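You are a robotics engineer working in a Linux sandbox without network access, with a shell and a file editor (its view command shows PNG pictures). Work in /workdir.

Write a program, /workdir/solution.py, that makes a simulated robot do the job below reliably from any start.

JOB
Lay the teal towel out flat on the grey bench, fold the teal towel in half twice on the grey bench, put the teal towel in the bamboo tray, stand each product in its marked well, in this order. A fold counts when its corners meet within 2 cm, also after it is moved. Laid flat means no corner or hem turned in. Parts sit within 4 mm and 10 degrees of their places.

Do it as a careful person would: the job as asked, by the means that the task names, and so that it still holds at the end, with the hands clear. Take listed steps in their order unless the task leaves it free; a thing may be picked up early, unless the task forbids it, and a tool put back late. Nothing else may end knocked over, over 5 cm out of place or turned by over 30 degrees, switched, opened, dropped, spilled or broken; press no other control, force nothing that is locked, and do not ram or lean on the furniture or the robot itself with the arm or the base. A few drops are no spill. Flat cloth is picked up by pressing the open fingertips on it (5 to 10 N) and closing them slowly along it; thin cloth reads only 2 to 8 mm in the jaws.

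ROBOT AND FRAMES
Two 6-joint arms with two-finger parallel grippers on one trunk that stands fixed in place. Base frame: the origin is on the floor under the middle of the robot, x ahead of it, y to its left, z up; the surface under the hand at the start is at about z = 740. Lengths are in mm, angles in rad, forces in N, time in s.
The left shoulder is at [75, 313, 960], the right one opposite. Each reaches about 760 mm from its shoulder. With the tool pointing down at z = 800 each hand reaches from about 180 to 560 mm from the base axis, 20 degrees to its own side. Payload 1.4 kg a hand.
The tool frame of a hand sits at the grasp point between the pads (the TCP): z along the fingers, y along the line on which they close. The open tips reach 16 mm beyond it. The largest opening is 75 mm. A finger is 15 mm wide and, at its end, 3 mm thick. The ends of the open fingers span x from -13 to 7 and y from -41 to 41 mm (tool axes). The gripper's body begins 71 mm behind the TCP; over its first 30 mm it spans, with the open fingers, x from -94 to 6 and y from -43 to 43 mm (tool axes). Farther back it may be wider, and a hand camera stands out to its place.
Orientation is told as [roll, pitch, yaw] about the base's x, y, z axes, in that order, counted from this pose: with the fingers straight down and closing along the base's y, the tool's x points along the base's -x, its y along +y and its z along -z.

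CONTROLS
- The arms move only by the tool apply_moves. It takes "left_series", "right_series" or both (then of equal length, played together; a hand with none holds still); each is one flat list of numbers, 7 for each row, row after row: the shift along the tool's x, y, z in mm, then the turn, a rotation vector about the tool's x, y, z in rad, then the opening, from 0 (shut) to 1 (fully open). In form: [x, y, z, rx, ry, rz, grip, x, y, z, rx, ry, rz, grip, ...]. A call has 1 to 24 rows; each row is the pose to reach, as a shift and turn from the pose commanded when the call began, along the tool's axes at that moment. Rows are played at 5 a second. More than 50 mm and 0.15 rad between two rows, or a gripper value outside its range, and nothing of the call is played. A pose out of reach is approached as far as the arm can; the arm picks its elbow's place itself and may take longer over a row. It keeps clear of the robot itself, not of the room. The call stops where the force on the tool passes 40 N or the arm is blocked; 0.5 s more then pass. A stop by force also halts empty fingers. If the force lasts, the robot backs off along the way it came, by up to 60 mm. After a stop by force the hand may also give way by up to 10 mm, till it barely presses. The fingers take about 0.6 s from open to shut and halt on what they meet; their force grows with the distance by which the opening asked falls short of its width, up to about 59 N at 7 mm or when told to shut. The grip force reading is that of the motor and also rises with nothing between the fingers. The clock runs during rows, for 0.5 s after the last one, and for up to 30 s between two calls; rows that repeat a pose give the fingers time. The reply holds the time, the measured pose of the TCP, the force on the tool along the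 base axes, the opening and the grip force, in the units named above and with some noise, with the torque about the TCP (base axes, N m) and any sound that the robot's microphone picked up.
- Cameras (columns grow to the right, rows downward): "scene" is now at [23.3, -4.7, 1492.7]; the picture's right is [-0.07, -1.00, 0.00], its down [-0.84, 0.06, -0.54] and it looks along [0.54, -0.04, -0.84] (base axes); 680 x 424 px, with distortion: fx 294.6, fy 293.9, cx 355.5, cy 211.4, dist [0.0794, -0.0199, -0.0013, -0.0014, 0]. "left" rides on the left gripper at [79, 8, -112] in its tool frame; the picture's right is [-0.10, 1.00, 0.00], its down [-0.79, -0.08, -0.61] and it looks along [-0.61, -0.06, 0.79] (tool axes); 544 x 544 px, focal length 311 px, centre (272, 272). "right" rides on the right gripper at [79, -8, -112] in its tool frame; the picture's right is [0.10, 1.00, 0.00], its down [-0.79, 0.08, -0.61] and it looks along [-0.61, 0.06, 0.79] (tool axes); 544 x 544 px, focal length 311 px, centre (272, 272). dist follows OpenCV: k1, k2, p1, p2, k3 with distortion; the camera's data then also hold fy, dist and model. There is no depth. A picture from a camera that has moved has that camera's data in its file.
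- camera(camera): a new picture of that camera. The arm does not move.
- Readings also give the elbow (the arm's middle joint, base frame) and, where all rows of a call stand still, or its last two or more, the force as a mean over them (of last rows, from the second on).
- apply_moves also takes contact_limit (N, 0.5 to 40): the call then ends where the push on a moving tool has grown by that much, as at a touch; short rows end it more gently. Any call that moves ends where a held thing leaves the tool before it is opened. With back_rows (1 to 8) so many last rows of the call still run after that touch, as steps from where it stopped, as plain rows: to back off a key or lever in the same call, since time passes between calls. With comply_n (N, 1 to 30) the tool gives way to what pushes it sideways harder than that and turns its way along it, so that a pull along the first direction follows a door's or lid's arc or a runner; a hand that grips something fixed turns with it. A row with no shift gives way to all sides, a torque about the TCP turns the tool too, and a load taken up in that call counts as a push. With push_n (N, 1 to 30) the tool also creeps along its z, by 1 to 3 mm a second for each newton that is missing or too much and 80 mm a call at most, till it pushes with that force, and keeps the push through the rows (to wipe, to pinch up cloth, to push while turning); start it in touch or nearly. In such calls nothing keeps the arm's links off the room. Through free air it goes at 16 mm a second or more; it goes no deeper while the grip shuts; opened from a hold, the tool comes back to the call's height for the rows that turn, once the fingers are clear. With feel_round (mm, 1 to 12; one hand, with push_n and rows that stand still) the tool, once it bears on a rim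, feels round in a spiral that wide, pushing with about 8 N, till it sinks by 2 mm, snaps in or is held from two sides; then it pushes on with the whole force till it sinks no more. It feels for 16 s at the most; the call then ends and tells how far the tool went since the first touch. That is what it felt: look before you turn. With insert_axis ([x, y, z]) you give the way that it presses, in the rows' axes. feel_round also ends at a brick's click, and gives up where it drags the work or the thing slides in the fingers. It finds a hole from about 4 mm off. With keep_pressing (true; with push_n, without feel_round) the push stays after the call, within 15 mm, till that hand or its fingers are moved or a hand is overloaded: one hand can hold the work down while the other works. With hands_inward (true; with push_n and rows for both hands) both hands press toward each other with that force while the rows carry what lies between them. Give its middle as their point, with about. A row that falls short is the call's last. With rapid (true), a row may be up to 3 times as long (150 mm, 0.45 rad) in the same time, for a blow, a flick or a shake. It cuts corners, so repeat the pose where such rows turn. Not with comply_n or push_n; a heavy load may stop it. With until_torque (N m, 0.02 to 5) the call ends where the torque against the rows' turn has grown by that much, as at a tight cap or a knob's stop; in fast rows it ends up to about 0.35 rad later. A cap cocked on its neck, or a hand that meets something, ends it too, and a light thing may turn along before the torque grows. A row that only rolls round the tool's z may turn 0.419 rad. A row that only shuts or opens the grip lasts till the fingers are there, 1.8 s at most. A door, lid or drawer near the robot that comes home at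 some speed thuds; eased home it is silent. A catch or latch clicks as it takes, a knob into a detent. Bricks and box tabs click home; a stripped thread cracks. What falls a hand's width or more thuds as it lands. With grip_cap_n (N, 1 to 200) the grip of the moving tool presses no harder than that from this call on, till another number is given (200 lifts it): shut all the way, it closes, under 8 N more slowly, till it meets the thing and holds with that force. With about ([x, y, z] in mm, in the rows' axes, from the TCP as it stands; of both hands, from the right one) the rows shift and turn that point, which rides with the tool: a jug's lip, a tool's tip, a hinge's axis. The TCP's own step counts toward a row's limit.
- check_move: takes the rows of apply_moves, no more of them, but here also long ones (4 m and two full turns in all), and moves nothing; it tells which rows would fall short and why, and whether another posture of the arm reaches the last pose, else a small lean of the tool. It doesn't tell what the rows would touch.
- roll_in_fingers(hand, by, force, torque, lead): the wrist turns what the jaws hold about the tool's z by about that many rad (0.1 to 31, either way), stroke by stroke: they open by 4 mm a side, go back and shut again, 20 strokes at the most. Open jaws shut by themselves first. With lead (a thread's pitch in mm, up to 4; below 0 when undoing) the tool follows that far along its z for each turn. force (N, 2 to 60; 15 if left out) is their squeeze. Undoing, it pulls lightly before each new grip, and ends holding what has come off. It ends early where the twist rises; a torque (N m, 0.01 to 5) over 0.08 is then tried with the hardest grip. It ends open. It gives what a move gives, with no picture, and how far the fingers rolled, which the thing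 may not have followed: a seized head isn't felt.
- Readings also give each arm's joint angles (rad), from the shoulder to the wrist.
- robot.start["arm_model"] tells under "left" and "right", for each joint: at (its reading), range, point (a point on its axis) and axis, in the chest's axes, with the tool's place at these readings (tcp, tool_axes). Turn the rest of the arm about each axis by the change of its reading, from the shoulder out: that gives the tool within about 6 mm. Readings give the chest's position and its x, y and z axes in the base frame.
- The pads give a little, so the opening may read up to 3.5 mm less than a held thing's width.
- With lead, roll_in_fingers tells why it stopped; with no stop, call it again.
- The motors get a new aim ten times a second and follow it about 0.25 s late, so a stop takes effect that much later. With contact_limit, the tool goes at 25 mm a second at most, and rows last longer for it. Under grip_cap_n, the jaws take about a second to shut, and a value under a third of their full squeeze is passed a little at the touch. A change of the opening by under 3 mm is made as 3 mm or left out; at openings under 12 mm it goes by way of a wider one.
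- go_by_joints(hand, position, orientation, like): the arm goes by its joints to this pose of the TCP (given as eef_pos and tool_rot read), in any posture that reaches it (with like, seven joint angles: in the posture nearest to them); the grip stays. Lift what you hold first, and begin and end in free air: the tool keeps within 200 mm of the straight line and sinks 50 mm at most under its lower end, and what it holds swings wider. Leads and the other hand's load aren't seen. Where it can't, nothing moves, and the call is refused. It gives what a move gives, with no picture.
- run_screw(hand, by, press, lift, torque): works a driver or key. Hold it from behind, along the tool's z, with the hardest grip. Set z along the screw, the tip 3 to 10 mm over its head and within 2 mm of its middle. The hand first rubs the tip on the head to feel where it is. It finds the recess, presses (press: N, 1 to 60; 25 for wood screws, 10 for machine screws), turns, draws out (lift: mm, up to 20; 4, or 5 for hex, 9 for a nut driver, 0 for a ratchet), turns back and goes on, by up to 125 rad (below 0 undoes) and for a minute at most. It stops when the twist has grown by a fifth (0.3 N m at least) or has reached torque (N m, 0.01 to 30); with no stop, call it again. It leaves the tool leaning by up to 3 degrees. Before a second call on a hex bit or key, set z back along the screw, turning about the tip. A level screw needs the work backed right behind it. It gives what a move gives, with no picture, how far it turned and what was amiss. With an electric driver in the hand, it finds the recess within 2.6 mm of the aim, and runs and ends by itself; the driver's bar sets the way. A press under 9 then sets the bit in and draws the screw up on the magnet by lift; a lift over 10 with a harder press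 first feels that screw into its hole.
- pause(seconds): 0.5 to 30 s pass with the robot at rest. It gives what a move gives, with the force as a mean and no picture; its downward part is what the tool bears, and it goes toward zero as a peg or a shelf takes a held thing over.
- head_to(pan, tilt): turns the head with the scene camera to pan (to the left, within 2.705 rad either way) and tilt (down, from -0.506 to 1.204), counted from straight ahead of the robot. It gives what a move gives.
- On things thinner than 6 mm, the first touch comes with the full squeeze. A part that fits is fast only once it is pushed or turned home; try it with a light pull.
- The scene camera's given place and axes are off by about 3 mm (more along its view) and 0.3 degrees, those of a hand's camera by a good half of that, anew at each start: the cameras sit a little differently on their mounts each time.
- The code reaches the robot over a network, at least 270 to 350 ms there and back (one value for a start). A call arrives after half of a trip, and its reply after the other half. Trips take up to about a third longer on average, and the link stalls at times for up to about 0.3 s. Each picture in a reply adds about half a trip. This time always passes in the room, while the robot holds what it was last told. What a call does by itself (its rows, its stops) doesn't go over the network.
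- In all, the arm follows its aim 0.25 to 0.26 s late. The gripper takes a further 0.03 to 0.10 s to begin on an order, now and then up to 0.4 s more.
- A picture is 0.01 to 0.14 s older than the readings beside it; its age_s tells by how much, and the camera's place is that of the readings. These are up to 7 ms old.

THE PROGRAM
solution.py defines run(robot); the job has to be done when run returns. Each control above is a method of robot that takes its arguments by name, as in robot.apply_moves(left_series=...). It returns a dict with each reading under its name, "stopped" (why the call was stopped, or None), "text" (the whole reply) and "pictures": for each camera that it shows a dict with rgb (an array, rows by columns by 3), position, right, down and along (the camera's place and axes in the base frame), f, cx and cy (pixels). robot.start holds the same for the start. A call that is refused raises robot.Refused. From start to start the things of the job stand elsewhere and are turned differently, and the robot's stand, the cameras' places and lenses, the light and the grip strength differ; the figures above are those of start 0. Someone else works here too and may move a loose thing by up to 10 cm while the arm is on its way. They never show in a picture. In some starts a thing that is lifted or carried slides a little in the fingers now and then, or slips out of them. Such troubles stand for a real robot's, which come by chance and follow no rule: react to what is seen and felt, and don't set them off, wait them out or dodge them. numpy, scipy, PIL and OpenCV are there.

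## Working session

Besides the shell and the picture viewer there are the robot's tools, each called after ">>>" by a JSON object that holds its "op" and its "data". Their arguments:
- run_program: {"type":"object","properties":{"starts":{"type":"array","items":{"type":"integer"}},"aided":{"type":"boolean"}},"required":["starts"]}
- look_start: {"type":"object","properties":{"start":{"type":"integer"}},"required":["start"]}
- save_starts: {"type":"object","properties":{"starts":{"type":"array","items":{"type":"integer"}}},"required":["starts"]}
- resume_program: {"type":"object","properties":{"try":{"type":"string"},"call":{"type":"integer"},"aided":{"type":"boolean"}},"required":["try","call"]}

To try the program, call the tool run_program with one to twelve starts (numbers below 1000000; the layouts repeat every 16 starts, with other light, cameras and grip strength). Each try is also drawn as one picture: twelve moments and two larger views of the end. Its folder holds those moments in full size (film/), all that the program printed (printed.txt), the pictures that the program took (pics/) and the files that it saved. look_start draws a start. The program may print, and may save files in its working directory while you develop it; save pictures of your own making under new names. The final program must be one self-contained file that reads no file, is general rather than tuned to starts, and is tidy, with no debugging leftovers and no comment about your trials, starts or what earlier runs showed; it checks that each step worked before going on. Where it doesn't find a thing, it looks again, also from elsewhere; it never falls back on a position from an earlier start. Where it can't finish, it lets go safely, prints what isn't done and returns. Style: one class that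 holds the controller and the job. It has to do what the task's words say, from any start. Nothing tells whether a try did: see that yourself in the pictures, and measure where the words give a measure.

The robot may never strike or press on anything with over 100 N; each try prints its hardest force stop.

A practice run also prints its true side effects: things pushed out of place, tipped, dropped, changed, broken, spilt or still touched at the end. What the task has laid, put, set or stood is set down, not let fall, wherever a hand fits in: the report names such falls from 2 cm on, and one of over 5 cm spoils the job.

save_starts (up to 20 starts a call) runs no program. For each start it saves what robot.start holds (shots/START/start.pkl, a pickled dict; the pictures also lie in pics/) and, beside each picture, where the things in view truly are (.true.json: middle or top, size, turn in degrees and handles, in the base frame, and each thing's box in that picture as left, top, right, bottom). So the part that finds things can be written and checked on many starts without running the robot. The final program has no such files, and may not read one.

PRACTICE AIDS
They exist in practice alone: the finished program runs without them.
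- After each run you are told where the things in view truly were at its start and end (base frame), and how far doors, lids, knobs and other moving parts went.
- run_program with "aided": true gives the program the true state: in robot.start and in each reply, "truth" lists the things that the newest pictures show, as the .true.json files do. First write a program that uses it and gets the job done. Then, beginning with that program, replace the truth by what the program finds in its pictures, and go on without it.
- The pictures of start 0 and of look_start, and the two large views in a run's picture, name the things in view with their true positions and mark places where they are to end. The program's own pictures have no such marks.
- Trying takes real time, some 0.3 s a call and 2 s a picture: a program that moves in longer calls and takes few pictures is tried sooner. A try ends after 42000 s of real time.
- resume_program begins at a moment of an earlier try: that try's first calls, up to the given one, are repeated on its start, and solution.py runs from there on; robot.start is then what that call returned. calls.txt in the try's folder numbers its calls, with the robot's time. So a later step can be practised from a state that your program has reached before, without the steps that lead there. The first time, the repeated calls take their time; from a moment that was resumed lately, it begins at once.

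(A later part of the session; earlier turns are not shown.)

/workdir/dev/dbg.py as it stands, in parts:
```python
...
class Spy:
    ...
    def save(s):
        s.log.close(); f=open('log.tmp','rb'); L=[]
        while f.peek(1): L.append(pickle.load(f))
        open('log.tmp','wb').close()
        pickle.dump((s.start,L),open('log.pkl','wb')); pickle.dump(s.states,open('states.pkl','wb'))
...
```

>>> {"op": "run_program", "data": {"starts": [349,350,351,352,353,354,355,356,357,358,359,360]}}

```text
start 349: the program ran to its end; ended at 2738 s after 1101 calls; force stops 1, the hardest at 40 N; side effects: none; picture: runs/114_start349/film.png
truly, at the start (base frame, mm): teal towel middle [404.0, 101.0, 758.0], its own corners [[280.0, 77.0, 743.0], [403.0, 2.0, 743.0], [526.0, 72.0, 743.0], [370.0, 210.0, 743.0]], 35% lying open; grey bench top [600.0, 45.0, 740.0], turned -90.0 degrees; facial tray top [360.0, -261.0, 745.0], turned -110.0 degrees; facial caddy middle [668.0, 263.0, 750.0], turned 71.0 degrees; small cleanser bottle middle [466.0, 339.0, 792.0], turned -94.0 degrees; small toner bottle middle [461.0, 271.0, 788.0], turned -94.0 degrees; small serum bottle middle [471.0, 407.0, 781.0], turned -94.0 degrees; small mask jar middle [393.0, 276.0, 769.0], turned -94.0 degrees; small cream jar middle [373.0, 459.0, 764.0], turned 179.0 degrees; small eye gel vial middle [398.0, 344.0, 776.0], turned -94.0 degrees; bamboo tray middle [360.0, -261.0, 751.0], turned -110.0 degrees; goods board middle [432.0, 341.0, 744.0], turned -94.0 degrees
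truly, at the end (base frame, mm): teal towel middle [388.0, -216.0, 758.0], its own corners [[476.0, -174.0, 753.0], [481.0, -174.0, 765.0], [481.0, -183.0, 768.0], [477.0, -173.0, 748.0]], 25% lying open; grey bench top [600.0, 45.0, 740.0], turned -90.0 degrees; facial tray top [371.0, -250.0, 745.0], turned -112.0 degrees; facial caddy middle [667.0, 263.0, 750.0], turned 71.0 degrees; small cleanser bottle middle [612.0, 214.0, 790.0], turned -69.0 degrees; small toner bottle middle [633.0, 276.0, 786.0], turned -153.0 degrees; small serum bottle middle [653.0, 334.0, 779.0], turned -26.0 degrees; small mask jar middle [670.0, 193.0, 767.0], turned -61.0 degrees; small cream jar middle [690.0, 254.0, 766.0], turned 165.0 degrees; small eye gel vial middle [712.0, 315.0, 774.0], turned -81.0 degrees; goods board middle [432.0, 341.0, 744.0], turned -94.0 degrees; bamboo tray middle [371.0, -250.0, 751.0], turned -112.0 degrees
Done.

start 350: the program ran to its end; ended at 2611 s after 1012 calls; force stops 0; side effects: none; picture: runs/114_start350/film.png
truly, at the start (base frame, mm): teal towel middle [404.0, 1.0, 758.0], its own corners [[280.0, -23.0, 743.0], [403.0, -98.0, 743.0], [526.0, -28.0, 743.0], [370.0, 110.0, 743.0]], 35% lying open; grey bench top [600.0, -55.0, 740.0], turned -90.0 degrees; facial caddy middle [658.0, 205.0, 750.0], turned 89.0 degrees; small cleanser bottle middle [487.0, 266.0, 792.0], turned -91.0 degrees; small toner bottle middle [485.0, 198.0, 788.0], turned -91.0 degrees; small serum bottle middle [488.0, 334.0, 781.0], turned -91.0 degrees; small mask jar middle [417.0, 200.0, 769.0], turned -91.0 degrees; small cream jar middle [420.0, 336.0, 768.0], turned -91.0 degrees; small eye gel vial middle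 [419.0, 268.0, 776.0], turned -91.0 degrees; goods board middle [453.0, 267.0, 744.0], turned -91.0 degrees
truly, at the end (base frame, mm): teal towel middle [449.0, -415.0, 757.0], its own corners [[515.0, -337.0, 766.0], [505.0, -332.0, 748.0], [503.0, -326.0, 753.0], [511.0, -325.0, 762.0]], 26% lying open; grey bench top [600.0, -55.0, 740.0], turned -90.0 degrees; facial tray top [448.0, -448.0, 745.0], turned -80.0 degrees; facial caddy middle [658.0, 205.0, 750.0], turned 89.0 degrees; small cleanser bottle middle [620.0, 141.0, 790.0], turned -63.0 degrees; small toner bottle middle [621.0, 207.0, 786.0], turned 33.0 degrees; small serum bottle middle [623.0, 269.0, 779.0], turned -18.0 degrees; small mask jar middle [682.0, 141.0, 767.0], turned -90.0 degrees; small cream jar middle [683.0, 204.0, 766.0], turned -105.0 degrees; small eye gel vial middle [685.0, 270.0, 774.0], turned -86.0 degrees; bamboo tray middle [448.0, -448.0, 751.0], turned -80.0 degrees; goods board middle [453.0, 267.0, 744.0], turned -91.0 degrees
Done.

start 351: the program ran to its end; ended at 698 s after 313 calls; force stops 0; side effects: none; picture: runs/114_start351/film.png
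truly, at the start (base frame, mm): teal towel middle [404.0, 1.0, 758.0], its own corners [[280.0, -23.0, 743.0], [403.0, -98.0, 743.0], [526.0, -28.0, 743.0], [370.0, 110.0, 743.0]], 35% lying open; grey bench top [600.0, -55.0, 740.0], turned -90.0 degrees; facial tray top [351.0, -432.0, 745.0], turned -81.0 degrees; facial caddy middle [666.0, 119.0, 750.0], turned 67.0 degrees; small cleanser bottle middle [485.0, 246.0, 792.0], turned -91.0 degrees; small toner bottle middle [484.0, 178.0, 788.0], turned -91.0 degrees; small serum bottle middle [486.0, 314.0, 781.0], turned -91.0 degrees; small mask jar middle [416.0, 179.0, 769.0], turned -91.0 degrees; small cream jar middle [418.0, 315.0, 768.0], turned -91.0 degrees; small eye gel vial middle [417.0, 247.0, 776.0], turned -91.0 degrees; goods board middle [451.0, 247.0, 744.0], turned -91.0 degrees
truly, at the end (base frame, mm): teal towel middle [343.0, -397.0, 757.0], its own corners [[402.0, -320.0, 748.0], [401.0, -310.0, 754.0], [397.0, -310.0, 762.0], [399.0, -313.0, 770.0]], 26% lying open; grey bench top [600.0, -55.0, 740.0], turned -90.0 degrees; facial tray top [351.0, -430.0, 745.0], turned -82.0 degrees; facial caddy middle [665.0, 119.0, 750.0], turned 68.0 degrees; small cleanser bottle middle [607.0, 72.0, 790.0], turned -67.0 degrees; small toner bottle middle [632.0, 134.0, 786.0], turned -150.0 degrees; small serum bottle middle [654.0, 192.0, 779.0], turned -2.0 degrees; small mask jar middle [663.0, 49.0, 767.0], turned -94.0 degrees; small cream jar middle [688.0, 108.0, 766.0], turned -91.0 degrees; small eye gel vial middle [712.0, 167.0, 774.0], turned -94.0 degrees; bamboo tray middle [351.0, -430.0, 751.0], turned -82.0 degrees; goods board middle [451.0, 247.0, 744.0], turned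 -91.0 degrees
Done.

start 352: the program ran to its end; ended at 685 s after 302 calls; force stops 0; side effects: none; picture: runs/114_start352/film.png
truly, at the start (base frame, mm): teal towel middle [404.0, 1.0, 758.0], its own corners [[280.0, -23.0, 743.0], [403.0, -98.0, 743.0], [526.0, -28.0, 743.0], [370.0, 110.0, 743.0]], 35% lying open; grey bench top [600.0, -55.0, 740.0], turned -90.0 degrees; facial tray top [399.0, -414.0, 745.0], turned -112.0 degrees; facial caddy middle [657.0, 210.0, 750.0], turned 38.0 degrees; small cleanser bottle middle [472.0, 266.0, 792.0], turned -85.0 degrees; small toner bottle middle [478.0, 199.0, 788.0], turned -85.0 degrees; small serum bottle middle [467.0, 334.0, 781.0], turned -85.0 degrees; small mask jar middle [410.0, 193.0, 769.0], turned -85.0 degrees; small cream jar middle [399.0, 329.0, 768.0], turned -85.0 degrees; small eye gel vial middle [405.0, 261.0, 776.0], turned -85.0 degrees; goods board middle [439.0, 264.0, 744.0], turned -85.0 degrees; bamboo tray middle [399.0, -414.0, 751.0], turned -112.0 degrees
truly, at the end (base frame, mm): teal towel middle [419.0, -375.0, 758.0], its own corners [[501.0, -335.0, 748.0], [508.0, -335.0, 754.0], [507.0, -327.0, 771.0], [509.0, -334.0, 773.0]], 25% lying open; grey bench top [600.0, -55.0, 740.0], turned -90.0 degrees; facial tray top [402.0, -411.0, 745.0], turned -112.0 degrees; facial caddy middle [657.0, 210.0, 750.0], turned 38.0 degrees; small cleanser bottle middle [584.0, 200.0, 790.0], turned -91.0 degrees; small toner bottle middle [635.0, 241.0, 786.0], turned -118.0 degrees; small serum bottle middle [685.0, 278.0, 779.0], turned -72.0 degrees; small mask jar middle [622.0, 153.0, 767.0], turned -83.0 degrees; small cream jar middle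 [672.0, 190.0, 766.0], turned -80.0 degrees; small eye gel vial middle [723.0, 232.0, 774.0], turned -86.0 degrees; bamboo tray middle [402.0, -411.0, 751.0], turned -112.0 degrees; goods board middle [439.0, 264.0, 744.0], turned -85.0 degrees
Done.

start 353: the program crashed; ended at 1512 s after 572 calls; force stops 0; side effects: facial teal towel is still touched; picture: runs/114_start353/film.png
truly, at the start (base frame, mm): teal towel middle [404.0, 1.0, 758.0], its own corners [[280.0, -23.0, 743.0], [403.0, -98.0, 743.0], [526.0, -28.0, 743.0], [370.0, 110.0, 743.0]], 35% lying open; grey bench top [600.0, -55.0, 740.0], turned -90.0 degrees; facial tray top [405.0, -368.0, 745.0], turned -71.0 degrees; facial caddy middle [634.0, 233.0, 750.0], turned 106.0 degrees; small cleanser bottle middle [462.0, 247.0, 792.0], turned -90.0 degrees; small toner bottle middle [463.0, 179.0, 788.0], turned -90.0 degrees; small serum bottle middle [461.0, 315.0, 781.0], turned -90.0 degrees; small mask jar middle [395.0, 178.0, 769.0], turned -90.0 degrees; small cream jar middle [393.0, 314.0, 768.0], turned -90.0 degrees; small eye gel vial middle [394.0, 246.0, 776.0], turned -90.0 degrees; goods board middle [428.0, 247.0, 744.0], turned -90.0 degrees; bamboo tray middle [405.0, -368.0, 751.0], turned -71.0 degrees
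truly, at the end (base frame, mm): teal towel middle [351.0, -95.0, 761.0], its own corners [[280.0, -44.0, 744.0], [278.0, -10.0, 748.0], [351.0, -141.0, 800.0], [256.0, -18.0, 756.0]], 25% lying open; grey bench top [600.0, -55.0, 740.0], turned -90.0 degrees; facial tray top [405.0, -368.0, 745.0], turned -71.0 degrees; facial caddy middle [634.0, 233.0, 750.0], turned 106.0 degrees; small cleanser bottle middle [462.0, 247.0, 792.0], turned -90.0 degrees; small toner bottle middle [463.0, 179.0, 788.0], turned -90.0 degrees; small mask jar middle [395.0, 178.0, 769.0], turned -90.0 degrees; bamboo tray middle [405.0, -368.0, 751.0], turned -71.0 degrees; goods board middle [428.0, 247.0, 744.0], turned -90.0 degrees
solution.py:1093: RuntimeWarning: divide by zero encountered in scalar divide
  share = min(1, (opening / max(gap, 6) - 1) / (opening / 20 - 1))
Traceback (most recent call last):
  File "solution.py", line 2000, in run
    Job(robot).run()
    ~~~~~~~~~~~~~~^^
  File "solution.py", line 1987, in run
    neat = self.do_towel()
  File "solution.py", line 1971, in do_towel
    gap = self.stow(limit) if self.tidy(limit + 2) else np.inf
                              ~~~~~~~~~^^^^^^^^^^^
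  File "solution.py", line 1898, in tidy
    self.unfold(stack, 4)
    ~~~~~~~~~~~^^^^^^^^^^
  File "solution.py", line 1250, in unfold
    if not (held and self.take_top("left", (at_height(quad[3], BENCH + 5 + 2.5 * layers), ahead - 45, 0), 45)
                     ~~~~~~~~~~~~~^^^^^^^^^^^^^^^^^^^^^^^^^^^^^^^^^^^^^^^^^^^^^^^^^^^^^^^^^^^^^^^^^^^^^^^^^^^
  File "solution.py", line 1230, in take_top
    self.take_corner(hand, corner, [(42, 0, twist, opening)])
    ~~~~~~~~~~~~~~~~^^^^^^^^^^^^^^^^^^^^^^^^^^^^^^^^^^^^^^^^^
  File "solution.py", line 1153, in take_corner
    self.pinch({hand: (place, R if better is None else better)}, opening)
    ~~~~~~~~~~^^^^^^^^^^^^^^^^^^^^^^^^^^^^^^^^^^^^^^^^^^^^^^^^^^^^^^^^^^^
  File "solution.py", line 1098, in pinch
    if self.play({hand: [row(hand, i, gap) for i, gap in enumerate(
                         ~~~^^^^^^^^^^^^^^
  File "solution.py", line 1093, in row
    share = min(1, (opening / max(gap, 6) - 1) / (opening / 20 - 1))
                   ~~~~~~~~~~~~~~~~~~~~~~~~~~~~^~~~~~~~~~~~~~~~~~~~
ZeroDivisionError: float division by zero

start 354: the program ran to its end; ended at 6871 s after 2742 calls; force stops 0; side effects: none; picture: runs/114_start354/film.png
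truly, at the start (base frame, mm): teal towel middle [404.0, 1.0, 758.0], its own corners [[280.0, -23.0, 743.0], [403.0, -98.0, 743.0], [526.0, -28.0, 743.0], [370.0, 110.0, 743.0]], 35% lying open; grey bench top [600.0, -55.0, 740.0], turned -90.0 degrees; facial tray top [349.0, -353.0, 745.0], turned -75.0 degrees; facial caddy middle [654.0, 155.0, 750.0], turned 75.0 degrees; small cleanser bottle middle [466.0, 233.0, 792.0], turned -92.0 degrees; small toner bottle middle [464.0, 165.0, 788.0], turned -92.0 degrees; small serum bottle middle [467.0, 301.0, 781.0], turned -92.0 degrees; small mask jar middle [396.0, 167.0, 769.0], turned -92.0 degrees; small cream jar middle [400.0, 303.0, 768.0], turned -92.0 degrees; small eye gel vial middle [398.0, 235.0, 776.0], turned -92.0 degrees; bamboo tray middle [349.0, -353.0, 751.0], turned -75.0 degrees; goods board middle [432.0, 234.0, 744.0], turned -92.0 degrees
truly, at the end (base frame, mm): teal towel middle [343.0, -314.0, 758.0], its own corners [[397.0, -231.0, 771.0], [399.0, -221.0, 748.0], [389.0, -221.0, 754.0], [385.0, -221.0, 760.0]], 26% lying open; grey bench top [600.0, -55.0, 740.0], turned -90.0 degrees; facial tray top [348.0, -346.0, 745.0], turned -76.0 degrees; facial caddy middle [655.0, 154.0, 750.0], turned 75.0 degrees; small cleanser bottle middle [603.0, 102.0, 790.0], turned -85.0 degrees; small toner bottle middle [620.0, 166.0, 786.0], turned -149.0 degrees; small serum bottle middle [636.0, 225.0, 779.0], turned -21.0 degrees; small mask jar middle [662.0, 87.0, 767.0], turned -78.0 degrees; small cream jar middle [679.0, 147.0, 766.0], turned -90.0 degrees; small eye gel vial middle [696.0, 211.0, 774.0], turned -92.0 degrees; bamboo tray middle [348.0, -346.0, 751.0], turned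 -76.0 degrees; goods board middle [428.0, 244.0, 744.0], turned -93.0 degrees
Done.

start 355: the program crashed; ended at 277 s after 112 calls; force stops 0; side effects: facial teal towel is still touched; picture: runs/114_start355/film.png
truly, at the start (base frame, mm): teal towel middle [404.0, 1.0, 758.0], its own corners [[280.0, -23.0, 743.0], [403.0, -98.0, 743.0], [526.0, -28.0, 743.0], [370.0, 110.0, 743.0]], 35% lying open; grey bench top [600.0, -55.0, 740.0], turned -90.0 degrees; facial tray top [434.0, -433.0, 745.0], turned -121.0 degrees; facial caddy middle [641.0, 126.0, 750.0], turned -130.0 degrees; small cleanser bottle middle [475.0, 276.0, 792.0], turned -84.0 degrees; small toner bottle middle [482.0, 208.0, 788.0], turned -84.0 degrees; small serum bottle middle [467.0, 343.0, 781.0], turned -84.0 degrees; small mask jar middle [415.0, 201.0, 769.0], turned -84.0 degrees; small cream jar middle [399.0, 336.0, 768.0], turned -84.0 degrees; small eye gel vial middle [407.0, 268.0, 776.0], turned -84.0 degrees; goods board middle [441.0, 272.0, 744.0], turned -84.0 degrees; bamboo tray middle [434.0, -433.0, 751.0], turned -121.0 degrees
truly, at the end (base frame, mm): teal towel middle [371.0, -132.0, 749.0], its own corners [[300.0, -284.0, 746.0], [367.0, -274.0, 758.0], [346.0, 14.0, 764.0], [309.0, 25.0, 752.0]], 45% lying open; grey bench top [600.0, -55.0, 740.0], turned -90.0 degrees; facial tray top [434.0, -433.0, 745.0], turned -121.0 degrees; facial caddy middle [641.0, 126.0, 750.0], turned -130.0 degrees; small cleanser bottle middle [475.0, 276.0, 792.0], turned -84.0 degrees; small toner bottle middle [482.0, 208.0, 788.0], turned -84.0 degrees; small serum bottle middle [467.0, 343.0, 781.0], turned -84.0 degrees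; small mask jar middle [415.0, 201.0, 769.0], turned -84.0 degrees; small cream jar middle [399.0, 336.0, 768.0], turned -84.0 degrees; small eye gel vial middle [407.0, 268.0, 776.0], turned -84.0 degrees; bamboo tray middle [434.0, -433.0, 751.0], turned -121.0 degrees; goods board middle [441.0, 272.0, 744.0], turned -84.0 degrees
solution.py:1093: RuntimeWarning: divide by zero encountered in scalar divide
  share = min(1, (opening / max(gap, 6) - 1) / (opening / 20 - 1))
Traceback (most recent call last):
  File "solution.py", line 2000, in run
    Job(robot).run()
    ~~~~~~~~~~~~~~^^
  File "solution.py", line 1987, in run
    neat = self.do_towel()
  File "solution.py", line 1970, in do_towel
    self.fold_twice(self.lay_flat(), limit)
    ~~~~~~~~~~~~~~~^^^^^^^^^^^^^^^^^^^^^^^^
  File "solution.py", line 1867, in fold_twice
    return self.unfold(strip, 2)
           ~~~~~~~~~~~^^^^^^^^^^
  File "solution.py", line 1245, in unfold
    held = self.take_top("right", (at_height(quad[0], BENCH + 10), ahead + 45, 0), 45)
  File "solution.py", line 1230, in take_top
    self.take_corner(hand, corner, [(42, 0, twist, opening)])
    ~~~~~~~~~~~~~~~~^^^^^^^^^^^^^^^^^^^^^^^^^^^^^^^^^^^^^^^^^
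  File "solution.py", line 1153, in take_corner
    self.pinch({hand: (place, R if better is None else better)}, opening)
    ~~~~~~~~~~^^^^^^^^^^^^^^^^^^^^^^^^^^^^^^^^^^^^^^^^^^^^^^^^^^^^^^^^^^^
  File "solution.py", line 1098, in pinch
    if self.play({hand: [row(hand, i, gap) for i, gap in enumerate(
                         ~~~^^^^^^^^^^^^^^
  File "solution.py", line 1093, in row
    share = min(1, (opening / max(gap, 6) - 1) / (opening / 20 - 1))
                   ~~~~~~~~~~~~~~~~~~~~~~~~~~~~^~~~~~~~~~~~~~~~~~~~
ZeroDivisionError: float division by zero

start 356: the program ran to its end; ended at 699 s after 306 calls; force stops 0; side effects: none; picture: runs/114_start356/film.png
truly, at the start (base frame, mm): teal towel middle [404.0, 1.0, 758.0], its own corners [[280.0, -23.0, 743.0], [403.0, -98.0, 743.0], [526.0, -28.0, 743.0], [370.0, 110.0, 743.0]], 35% lying open; grey bench top [600.0, -55.0, 740.0], turned -90.0 degrees; facial tray top [365.0, -434.0, 745.0], turned -77.0 degrees; facial caddy middle [647.0, 181.0, 750.0], turned 169.0 degrees; small cleanser bottle middle [468.0, 219.0, 792.0], turned -97.0 degrees; small toner bottle middle [460.0, 152.0, 788.0], turned -97.0 degrees; small serum bottle middle [477.0, 287.0, 781.0], turned -97.0 degrees; small mask jar middle [392.0, 160.0, 769.0], turned -97.0 degrees; small cream jar middle [409.0, 295.0, 768.0], turned -97.0 degrees; small eye gel vial middle [401.0, 228.0, 776.0], turned -97.0 degrees; goods board middle [435.0, 224.0, 744.0], turned -97.0 degrees; bamboo tray middle [365.0, -434.0, 751.0], turned -77.0 degrees
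truly, at the end (base frame, mm): teal towel middle [358.0, -398.0, 757.0], its own corners [[408.0, -315.0, 748.0], [410.0, -309.0, 754.0], [414.0, -308.0, 760.0], [418.0, -319.0, 765.0]], 26% lying open; grey bench top [600.0, -55.0, 740.0], turned -90.0 degrees; facial tray top [365.0, -434.0, 745.0], turned -77.0 degrees; facial caddy middle [646.0, 180.0, 750.0], turned 170.0 degrees; small cleanser bottle middle [703.0, 133.0, 790.0], turned -118.0 degrees; small toner bottle middle [640.0, 144.0, 786.0], turned -91.0 degrees; small serum bottle middle [576.0, 154.0, 779.0], turned -110.0 degrees; small mask jar middle [714.0, 194.0, 767.0], turned -102.0 degrees; small cream jar middle [651.0, 204.0, 766.0], turned -104.0 degrees; small eye gel vial middle [587.0, 216.0, 774.0], turned -113.0 degrees; bamboo tray middle [365.0, -434.0, 751.0], turned -77.0 degrees; goods board middle [436.0, 224.0, 744.0], turned -96.0 degrees
Done.

start 357: the program ran to its end; ended at 3424 s after 1359 calls; force stops 0; side effects: none; picture: runs/114_start357/film.png
truly, at the start (base frame, mm): teal towel middle [404.0, 1.0, 758.0], its own corners [[280.0, -23.0, 743.0], [403.0, -98.0, 743.0], [526.0, -28.0, 743.0], [370.0, 110.0, 743.0]], 35% lying open; grey bench top [600.0, -55.0, 740.0], turned -90.0 degrees; facial tray top [401.0, -438.0, 745.0], turned -100.0 degrees; facial caddy middle [677.0, 196.0, 750.0], turned 147.0 degrees; small cleanser bottle middle [485.0, 215.0, 792.0], turned -98.0 degrees; small toner bottle middle [476.0, 147.0, 788.0], turned -98.0 degrees; small serum bottle middle [495.0, 282.0, 781.0], turned -98.0 degrees; small mask jar middle [408.0, 157.0, 769.0], turned -98.0 degrees; small cream jar middle [427.0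, 292.0, 768.0], turned -98.0 degrees; small eye gel vial middle [418.0, 224.0, 776.0], turned -98.0 degrees; goods board middle [451.0, 219.0, 744.0], turned -98.0 degrees; bamboo tray middle [401.0, -438.0, 751.0], turned -100.0 degrees
truly, at the end (base frame, mm): teal towel middle [412.0, -404.0, 757.0], its own corners [[495.0, -352.0, 773.0], [492.0, -342.0, 748.0], [491.0, -340.0, 754.0], [492.0, -340.0, 759.0]], 27% lying open; grey bench top [600.0, -55.0, 740.0], turned -90.0 degrees; facial tray top [401.0, -437.0, 745.0], turned -100.0 degrees; facial caddy middle [677.0, 196.0, 750.0], turned 147.0 degrees; small cleanser bottle middle [710.0, 127.0, 790.0], turned -82.0 degrees; small toner bottle middle [657.0, 164.0, 786.0], turned -131.0 degrees; small serum bottle middle [604.0, 199.0, 779.0], turned -107.0 degrees; small mask jar middle [744.0, 181.0, 767.0], turned -104.0 degrees; small cream jar middle [691.0, 215.0, 766.0], turned -105.0 degrees; small eye gel vial middle [638.0, 251.0, 774.0], turned -131.0 degrees; bamboo tray middle [401.0, -437.0, 751.0], turned -100.0 degrees; goods board middle [451.0, 219.0, 744.0], turned -98.0 degrees
Done.

start 358: the program ran to its end; ended at 673 s after 297 calls; force stops 0; side effects: none; picture: runs/114_start358/film.png
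truly, at the start (base frame, mm): teal towel middle [404.0, 1.0, 758.0], its own corners [[280.0, -23.0, 743.0], [403.0, -98.0, 743.0], [526.0, -28.0, 743.0], [370.0, 110.0, 743.0]], 35% lying open; grey bench top [600.0, -55.0, 740.0], turned -90.0 degrees; facial tray top [407.0, -379.0, 745.0], turned -73.0 degrees; facial caddy middle [656.0, 152.0, 750.0], turned 155.0 degrees; small cleanser bottle middle [472.0, 240.0, 792.0], turned -99.0 degrees; small toner bottle middle [461.0, 173.0, 788.0], turned -99.0 degrees; small serum bottle middle [482.0, 307.0, 781.0], turned -99.0 degrees; small mask jar middle [394.0, 183.0, 769.0], turned -99.0 degrees; small cream jar middle [415.0, 318.0, 768.0], turned -99.0 degrees; small eye gel vial middle [404.0, 251.0, 776.0], turned -99.0 degrees; goods board middle [438.0, 245.0, 744.0], turned -99.0 degrees; bamboo tray middle [407.0, -379.0, 751.0], turned -73.0 degrees
truly, at the end (base frame, mm): teal towel middle [397.0, -346.0, 757.0], its own corners [[444.0, -260.0, 749.0], [444.0, -251.0, 754.0], [442.0, -252.0, 759.0], [442.0, -259.0, 776.0]], 27% lying open; grey bench top [600.0, -55.0, 740.0], turned -90.0 degrees; facial tray top [407.0, -379.0, 745.0], turned -73.0 degrees; facial caddy middle [656.0, 152.0, 750.0], turned 155.0 degrees; small cleanser bottle middle [699.0, 90.0, 790.0], turned -89.0 degrees; small toner bottle middle [641.0, 119.0, 786.0], turned -119.0 degrees; small serum bottle middle [582.0, 143.0, 779.0], turned -116.0 degrees; small mask jar middle [724.0, 148.0, 767.0], turned -113.0 degrees; small cream jar middle [667.0, 173.0, 766.0], turned -113.0 degrees; small eye gel vial middle [609.0, 200.0, 774.0], turned -101.0 degrees; bamboo tray middle [407.0, -379.0, 751.0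], turned -73.0 degrees; goods board middle [438.0, 245.0, 744.0], turned -99.0 degrees
Done.

start 359: the program ran to its end; ended at 688 s after 296 calls; force stops 0; side effects: none; picture: runs/114_start359/film.png
truly, at the start (base frame, mm): teal towel middle [404.0, 1.0, 758.0], its own corners [[280.0, -23.0, 743.0], [403.0, -98.0, 743.0], [526.0, -28.0, 743.0], [370.0, 110.0, 743.0]], 35% lying open; grey bench top [600.0, -55.0, 740.0], turned -90.0 degrees; facial tray top [343.0, -437.0, 745.0], turned -107.0 degrees; facial caddy middle [676.0, 226.0, 750.0], turned -130.0 degrees; small cleanser bottle middle [477.0, 212.0, 792.0], turned -97.0 degrees; small toner bottle middle [470.0, 144.0, 788.0], turned -97.0 degrees; small serum bottle middle [494.0, 355.0, 773.0], turned -131.0 degrees; small mask jar middle [402.0, 152.0, 769.0], turned -97.0 degrees; small cream jar middle [418.0, 287.0, 768.0], turned -97.0 degrees; small eye gel vial middle [410.0, 219.0, 776.0], turned -97.0 degrees; goods board middle [444.0, 216.0, 744.0], turned -97.0 degrees
truly, at the end (base frame, mm): teal towel middle [346.0, -410.0, 759.0], its own corners [[429.0, -352.0, 751.0], [432.0, -350.0, 758.0], [421.0, -344.0, 758.0], [428.0, -353.0, 766.0]], 26% lying open; grey bench top [600.0, -55.0, 740.0], turned -90.0 degrees; facial tray top [343.0, -437.0, 745.0], turned -107.0 degrees; facial caddy middle [676.0, 228.0, 750.0], turned -130.0 degrees; small cleanser bottle middle [747.0, 254.0, 790.0], turned -90.0 degrees; small toner bottle middle [707.0, 204.0, 786.0], turned -125.0 degrees; small serum bottle middle [664.0, 155.0, 779.0], turned -149.0 degrees; small mask jar middle [699.0, 294.0, 767.0], turned -95.0 degrees; small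 cream jar middle [658.0, 243.0, 766.0], turned -82.0 degrees; small eye gel vial middle [618.0, 195.0, 774.0], turned -135.0 degrees; bamboo tray middle [343.0, -437.0, 751.0], turned -107.0 degrees; goods board middle [444.0, 216.0, 744.0], turned -97.0 degrees
Done.

start 360: the program ran to its end; ended at 769 s after 346 calls; force stops 0; side effects: none; picture: runs/114_start360/film.png
truly, at the start (base frame, mm): teal towel middle [404.0, 1.0, 758.0], its own corners [[280.0, -23.0, 743.0], [403.0, -98.0, 743.0], [526.0, -28.0, 743.0], [370.0, 110.0, 743.0]], 35% lying open; grey bench top [600.0, -55.0, 740.0], turned -90.0 degrees; facial tray top [355.0, -404.0, 745.0], turned -66.0 degrees; facial caddy middle [671.0, 267.0, 750.0], turned -167.0 degrees; small cleanser bottle middle [465.0, 250.0, 792.0], turned -95.0 degrees; small toner bottle middle [458.0, 182.0, 788.0], turned -95.0 degrees; small serum bottle middle [471.0, 318.0, 781.0], turned -95.0 degrees; small mask jar middle [391.0, 189.0, 769.0], turned -95.0 degrees; small cream jar middle [403.0, 324.0, 768.0], turned -95.0 degrees; small eye gel vial middle [397.0, 256.0, 776.0], turned -95.0 degrees; goods board middle [431.0, 253.0, 744.0], turned -95.0 degrees; bamboo tray middle [355.0, -404.0, 751.0], turned -66.0 degrees
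truly, at the end (base frame, mm): teal towel middle [333.0, -365.0, 758.0], its own corners [[387.0, -299.0, 748.0], [386.0, -286.0, 748.0], [381.0, -261.0, 748.0], [381.0, -264.0, 755.0]], 26% lying open; grey bench top [600.0, -55.0, 740.0], turned -90.0 degrees; facial tray top [352.0, -395.0, 745.0], turned -66.0 degrees; facial caddy middle [671.0, 268.0, 750.0], turned -168.0 degrees; small cleanser bottle middle [742.0, 246.0, 790.0], turned -92.0 degrees; small toner bottle middle [680.0, 230.0, 786.0], turned -105.0 degrees; small serum bottle middle [618.0, 217.0, 779.0], turned -87.0 degrees; small mask jar middle [729.0, 304.0, 767.0], turned -115.0 degrees; small cream jar middle [666.0, 290.0, 766.0], turned -100.0 degrees; small eye gel vial middle [603.0, 279.0, 774.0], turned -89.0 degrees; bamboo tray middle [352.0, -395.0, 751.0], turned -66.0 degrees; goods board middle [431.0, 253.0, 744.0], turned -95.0 degrees
Done.
```

```bash
cd /workdir; sed -n 1075,1110p solution.py; sed -n 1140,1160p solution.py; sed -n 1222,1262p solution.py; grep -n "pinch(" solution.py
```

```text
        soft = {hand: np.clip(np.hypot(*(p - arm_base(hand))[:2]) / 330, 0.75, 1) for hand, (p, _) in spots.items()}
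        self.move({hand: [by_tips(p + at_height(p - self.tips(hand), -depth * soft[hand]), R)]
                   for hand, (p, R) in spots.items()}, step=8)
        spare = {hand: (self.pose(hand)[0] - self.aim(hand)[0])[2] * (1 - 8 / force)
                 for hand in spots if (force := self.reading[hand + "_contact_force"][2]) > 13}
        if spare:
            self.move({hand: [self.aim(hand, by * UP)] for hand, by in spare.items()})

    def pinch(self, spots, opening, depth=14, sweeps=None):
        """Press the open fingers on the cloth and close them slowly along it. With a sweep (direction, roll) the
        leading finger stays where it is, and the hand rolls on so that the other one keeps down on the bench."""
        self.press(spots, opening, depth)
        pressed = {hand: self.aim(hand) for hand in spots}

        def row(hand, index, gap):
            p, R = pressed[hand]
            direction, roll = sweeps[hand] if sweeps else (np.zeros(3), 0)
            closed = (opening - max(gap, 6)) / 2
            share = min(1, (opening / max(gap, 6) - 1) / (opening / 20 - 1))
            tips = p + TIP * R[:, 2] + closed * direction - 0.6 * (index % 2) * UP
            return *by_tips(tips, leaning(R, bearing(direction), share * roll)), gap

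        for _ in range(4):
            if self.play({hand: [row(hand, i, gap) for i, gap in enumerate(
                    [*np.linspace(self.opening[hand], min(13, self.opening[hand]), 13)[1:], 0, 0])] for hand in spots}):
                break
            self.opening.update({hand: self.gap(hand) * (self.gap(hand) > 13) for hand in spots})
            self.move({hand: [row(hand, 0, self.gap(hand))[:2]] for hand in spots}, step=8)

    def holds(self, hand):
        return self.opening[hand] == 0 and self.gap(hand) > 1.3

    def set_opening(self, hands, opening):
        self.play({hand: [(*self.aim(hand), opening)] for hand in hands})

    def rise(self, hands, by=50):
            if R is None:
                continue
            if self.pose(hand)[0][2] < 830:
                self.move({hand: [by_tips(place + 75 * UP, R)]}, opening=OPEN)
            elif not self.travel({hand: by_tips(place + 75 * UP, R)}, opening=OPEN):
                return None
            near = [c for c in self.towel_corners(self.look(hand), point[2])
                    if np.linalg.norm(c[0] - point) < 25 and abs(wrapped(c[1] - inward)) < 30]
            if near:
                point, inward, _ = near[0]
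            elif merit > 10:
                return None
            place, better = spot()
            self.pinch({hand: (place, R if better is None else better)}, opening)
            self.rise([hand], 45)
            if self.holds(hand):
                return twist
        return None

    def trail(self):
        """Draw the towel out over the lane by the right hand, so that it fans out from there. Except for the first
            x, _, z = self.tips("left")
            way = [{"left": np.array([min(x, 480), self.lane, z])}, {"left": np.array([300, self.lane, 752])}]
        self.lay_down([{hand: (tips, self.aim(hand)[1]) for hand, tips in spots.items()} for spots in way])

    def take_top(self, hand, corner, twist):
        """Pinch only the top layer at a corner of the folded towel. Tells whether the hand holds it."""
        opening = 38 if corner[0][2] > BENCH + 18 else 41
        for _ in range(5):
            self.take_corner(hand, corner, [(42, 0, twist, opening)])
            gap = self.gap(hand) * self.holds(hand)
            if 2.5 < gap < 5.8:
                return True
            if gap:
                self.shift([hand], -36 * UP, step=12)
                self.set_opening([hand], opening + 6)
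                self.rise([hand], 36)
            opening += 5 if gap < 4 else -7
        return False

    def unfold(self, quad, layers):
        """Open a towel that isn't folded well: take the two corners that lie uppermost, and hang it out by them."""
        ahead = bearing(quad[1] + quad[2] - quad[0] - quad[3])
        if layers == 2:
            held = self.take_top("right", (at_height(quad[0], BENCH + 10), ahead + 45, 0), 45)
        else:
            aside = at_height(quad[:2].mean(0), BENCH + 75), leaning(facing(ahead), 90, 28)
            held = (self.take_top("right", (at_height(quad[3], BENCH + 20), ahead - 45, 0), -45)
                    and self.drape([{"right": aside}], step=20))
        if not (held and self.take_top("left", (at_height(quad[3], BENCH + 5 + 2.5 * layers), ahead - 45, 0), 45)
                and self.hang_out(dict.fromkeys(HANDS, 45), 245)):
            self.give_up()

    def hang_out(self, twists, span, far=False):
        """Lift the towel by the two corners that the hands hold till it hangs free, and lay it down with them near
        the robot or far from it. The way down starts at a shallow slope, so that the lower hem trails and isn't
        tucked under. Tells whether the grips held."""
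        way = [(325, 865, 10), (470, 1045, 35), (590, 1050, 55), (520, 1000, 45), (300, 775, 10), (268, 749, -5)]
        if far:
            way = [(450, 850, 0), (330, 1045, 0), (212, 1050, -10), (285, 1000, -5), (505, 775, 0), (525, 751, 0)]
        turns = {hand: leaning(facing((0.45 * wrapped(2 * twists[hand]) - 51) * side), -90 * side, 14 * (not far))
                 for hand, side in SIDE.items()}
1083:    def pinch(self, spots, opening, depth=14, sweeps=None):
1153:            self.pinch({hand: (place, R if better is None else better)}, opening)
1419:            self.pinch({hand: (p + TIP * R[:, 2], R) for hand, (p, R) in poses.items()}, opening,
```

```bash
cd /workdir; tail -8 runs/114_start355/calls.txt | cut -c1-200; for s in 349 350 351 352 353 354 355 356 357 358 359 360; do echo $s $(stat -c %y runs/114_start$s/film.png | cut -c12-19) $(ls -tr runs/114_start$s/pics | head -1 | xargs -I{} stat -c %y runs/114_start$s/pics/{} | cut -c12-19) $(ls -t runs/114_start$s/pics | head -1 | xargs -I{} stat -c %y runs/114_start$s/pics/{} | cut -c12-19); done; ls runs/114_start360/pics/*.png | sed 's/.*\///' | tr '\n' ' '
```

```text
105 267.4 s apply_moves
106 269.2 s apply_moves
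107 270.5 s apply_moves
108 271.7 s apply_moves
109 273.3 s apply_moves
110 273.6 s camera
111 275.4 s apply_moves
112 277.2 s apply_moves
349 00:00:00 00:00:00 00:00:00
350 00:00:00 00:00:00 00:00:00
351 00:00:00 00:00:00 00:00:00
352 00:00:00 00:00:00 00:00:00
353 00:00:00 00:00:00 00:00:00
354 00:00:00 00:00:00 00:00:00
355 00:00:00 00:00:00 00:00:00
356 00:00:00 00:00:00 00:00:00
357 00:00:00 00:00:00 00:00:00
358 00:00:00 00:00:00 00:00:00
359 00:00:00 00:00:00 00:00:00
360 00:00:00 00:00:00 00:00:00
000_left.png 000_right.png 000_scene.png 002_scene.png 005_left.png 006_right.png 009_left.png 010_right.png 013_left.png 014_right.png 017_scene.png 018_scene.png 020_right.png 029_scene.png 031_left.png 047_scene.png 056_scene.png 059_left.png 060_right.png 070_left.png 071_right.png 087_scene.png 095_scene.png 097_right.png 098_left.png 107_left.png 108_right.png 110_left.png 111_right.png 113_left.png 114_right.png 119_scene.png 121_right.png 123_right.png 132_scene.png 134_right.png 135_left.png 143_left.png 144_right.png 146_left.png 147_right.png 150_left.png 151_right.png 155_scene.png 156_scene.png 158_right.png 166_scene.png 168_right.png 170_scene.png 178_scene.png 180_right.png 191_scene.png 203_scene.png 204_scene.png 206_right.png 218_scene.png 219_scene.png 221_right.png 233_scene.png 245_scene.png 246_scene.png 248_right.png 250_scene.png 252_left.png 254_left.png 256_left.png 258_left.png 260_left.png 263_left.png 265_left.png 268_left.png 273_left.png 275_left.png 281_left.png 284_left.png 289_left.png 291_left.png 302_left.png 305_left.png 309_left.png 311_left.png 322_left.png 326_left.png 330_left.png 333_left.png 343_left.png 346_left.png 350_left.png 353_left.png 364_left.png 368_left.png 374_left.png 377_left.png 383_scene.png 385_left.png 387_left.png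 389_left.png 
```

View /workdir/runs/114_start360/film.png

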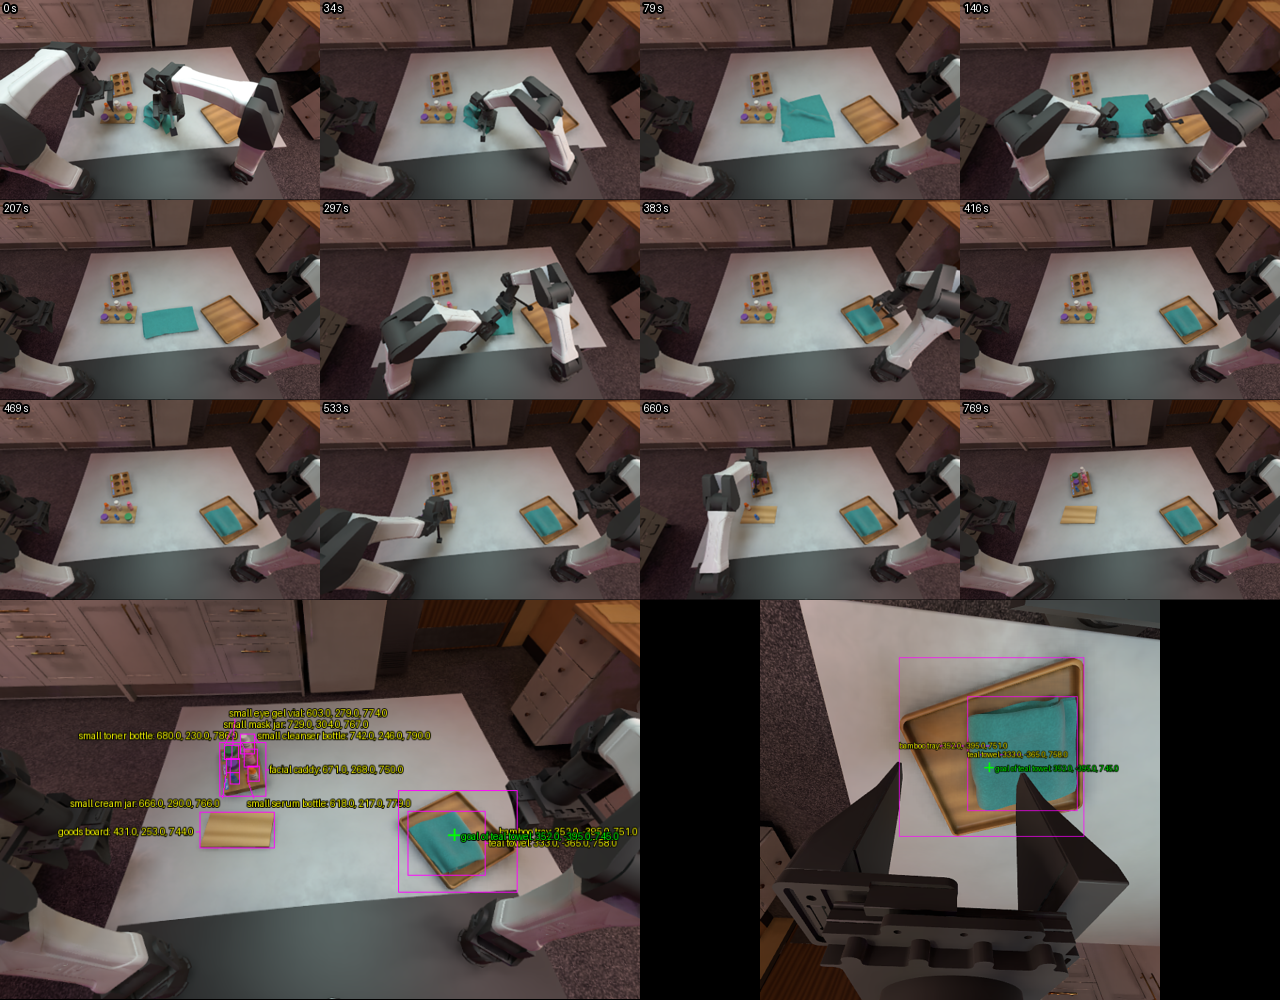

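```bash
cd /workdir; cp solution.py sol_114.py; sed -n 1400,1422p solution.py; grep -n " / (\| / [a-z_]*[ )\],]\| / [a-z_]*$\| / len\| / np\.\| / max\| / abs" solution.py | cut -c1-170; python3 - <<'E'
from PIL import Image
ims=[Image.open(f'/workdir/runs/114_start360/pics/{n}_right.png').convert('RGB') for n in (158,168,206,221,248)]
W=Image.new('RGB',(3*420,2*420))
for i,m in enumerate(ims): W.paste(m.crop((62,20,482,440)),(i%3*420,i//3*420))
s=Image.open('/workdir/runs/114_start360/pics/246_scene.png').convert('RGB'); W.paste(s.crop((400,170,610,380)).resize((420,420),Image.BICUBIC),(840,420))
W.save('/workdir/tmp/v360.png')
E
```

```text
            return point + height * UP, max(turns, key=lambda R: min(self.room(hand, *by_tips(point, R)), 3))

        poses = self.station({hand: spot(hand, 60) for hand in grips})
        if shifts and self.apart(poses) < 25 or not self.travel(poses, opening=OPEN):
            return None
        for _ in range(3):
            empty = [hand for hand in grips if hand not in holding]
            for hand in empty:
                corner, along, across = grips[hand]
                view = self.look(hand)
                seen = None if shifts else self.towel_end(view, corner, -along, across, 4.5 * layers)
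                if seen is None and layers == 1:
                    seen = next((p for p, *_ in self.towel_corners(view) if np.linalg.norm(p - corner) < 25),
                                corner if shifts else None)
                if seen is None:
                    return None
                grips[hand] = seen, along, across
            poses = self.station({hand: spot(hand, 0) for hand in grips})
            poses = {hand: poses[hand] for hand in empty}
            self.pinch({hand: (p + TIP * R[:, 2], R) for hand, (p, R) in poses.items()}, opening,
                       18 if roll > 12 else 14, {hand: sweep(hand, *pose) for hand, pose in poses.items()})
            taken = {hand: ((self.tips(hand) - grips[hand][0]) @ grips[hand][2],
                            np.degrees(np.arcsin(poses[hand][1][:, 2] @ grips[hand][2]))) for hand in empty}
90:    return v / np.maximum(np.linalg.norm(v, axis=-1, keepdims=True), 1e-9)
169:    bend = np.arccos(np.clip((span @ span - 264 ** 2 - 252.2 ** 2) / (2 * 264 * 252.2), -1, 1))
201:    x, y = (np.where(z > 10, v / np.maximum(z, 10), 9).clip(-2, 2) for v in (x, y))
288:    sine = (r / ((eye - pose[:3]) @ towards)).clip(0, 1)
523:        view["rgb"] = rgb / np.median(colours[darkest >= 0.8 * np.percentile(darkest, 95)], 0).clip(20)
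576:            weight = 0.7 / (light[:, 5:-1] + light[:, 1:-5] + 0.03)
586:        shift = offsets[best] + step / 2 * (before - after) / np.minimum(before - 2 * peak + after, -1e-6)
622:        prior = np.diag(1 / np.concatenate([sigma for _, sigma in blocks.values()]) ** 2)
640:                    weight = (1 + (error / (0.3 * span)) ** 2) ** -2 / (0.6 * span) ** 2
651:        return counts[..., 0].sum(1) / np.maximum(counts[..., 1].sum(1), 40)
833:                point = a + u * np.cross(b - a, v)[2] / np.cross(u, v)[2] if 30 < angle < 150 else outline[i]
862:            profile = eye + (points - eye) * ((sight @ sight) / ((points - eye) @ sight))[:, None]
912:        colour = view["clear"] * (view["rgb"].max(2) > 0.3) / (1 + (off / 0.2) ** 4)
927:        strength = (edges[..., 0] * (dy * dy - dx * dx) - edges[..., 1] * 2 * dx * dy) / length ** 2
958:                cells = np.round(poses[order[:3000], :3] / (2 * spread))
998:            weight = (strength > 0) * (1 + (error / (0.5 * span)) ** 2) ** -2 / (0.6 * span) ** 2
1002:        matches = np.bincount(parts, np.tanh(4 * strength) / (1 + error ** 2), 3)
1003:        shares = (matches + 1) / (np.bincount(parts, visible, 3) + 3)
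1093:            share = min(1, (opening / max(gap, 6) - 1) / (opening / 20 - 1))
1368:                corners.sort(key=lambda corner: abs(wrapped(corner[1] - 10)) / (12 + 9 * self.trails) - corner[2])
```

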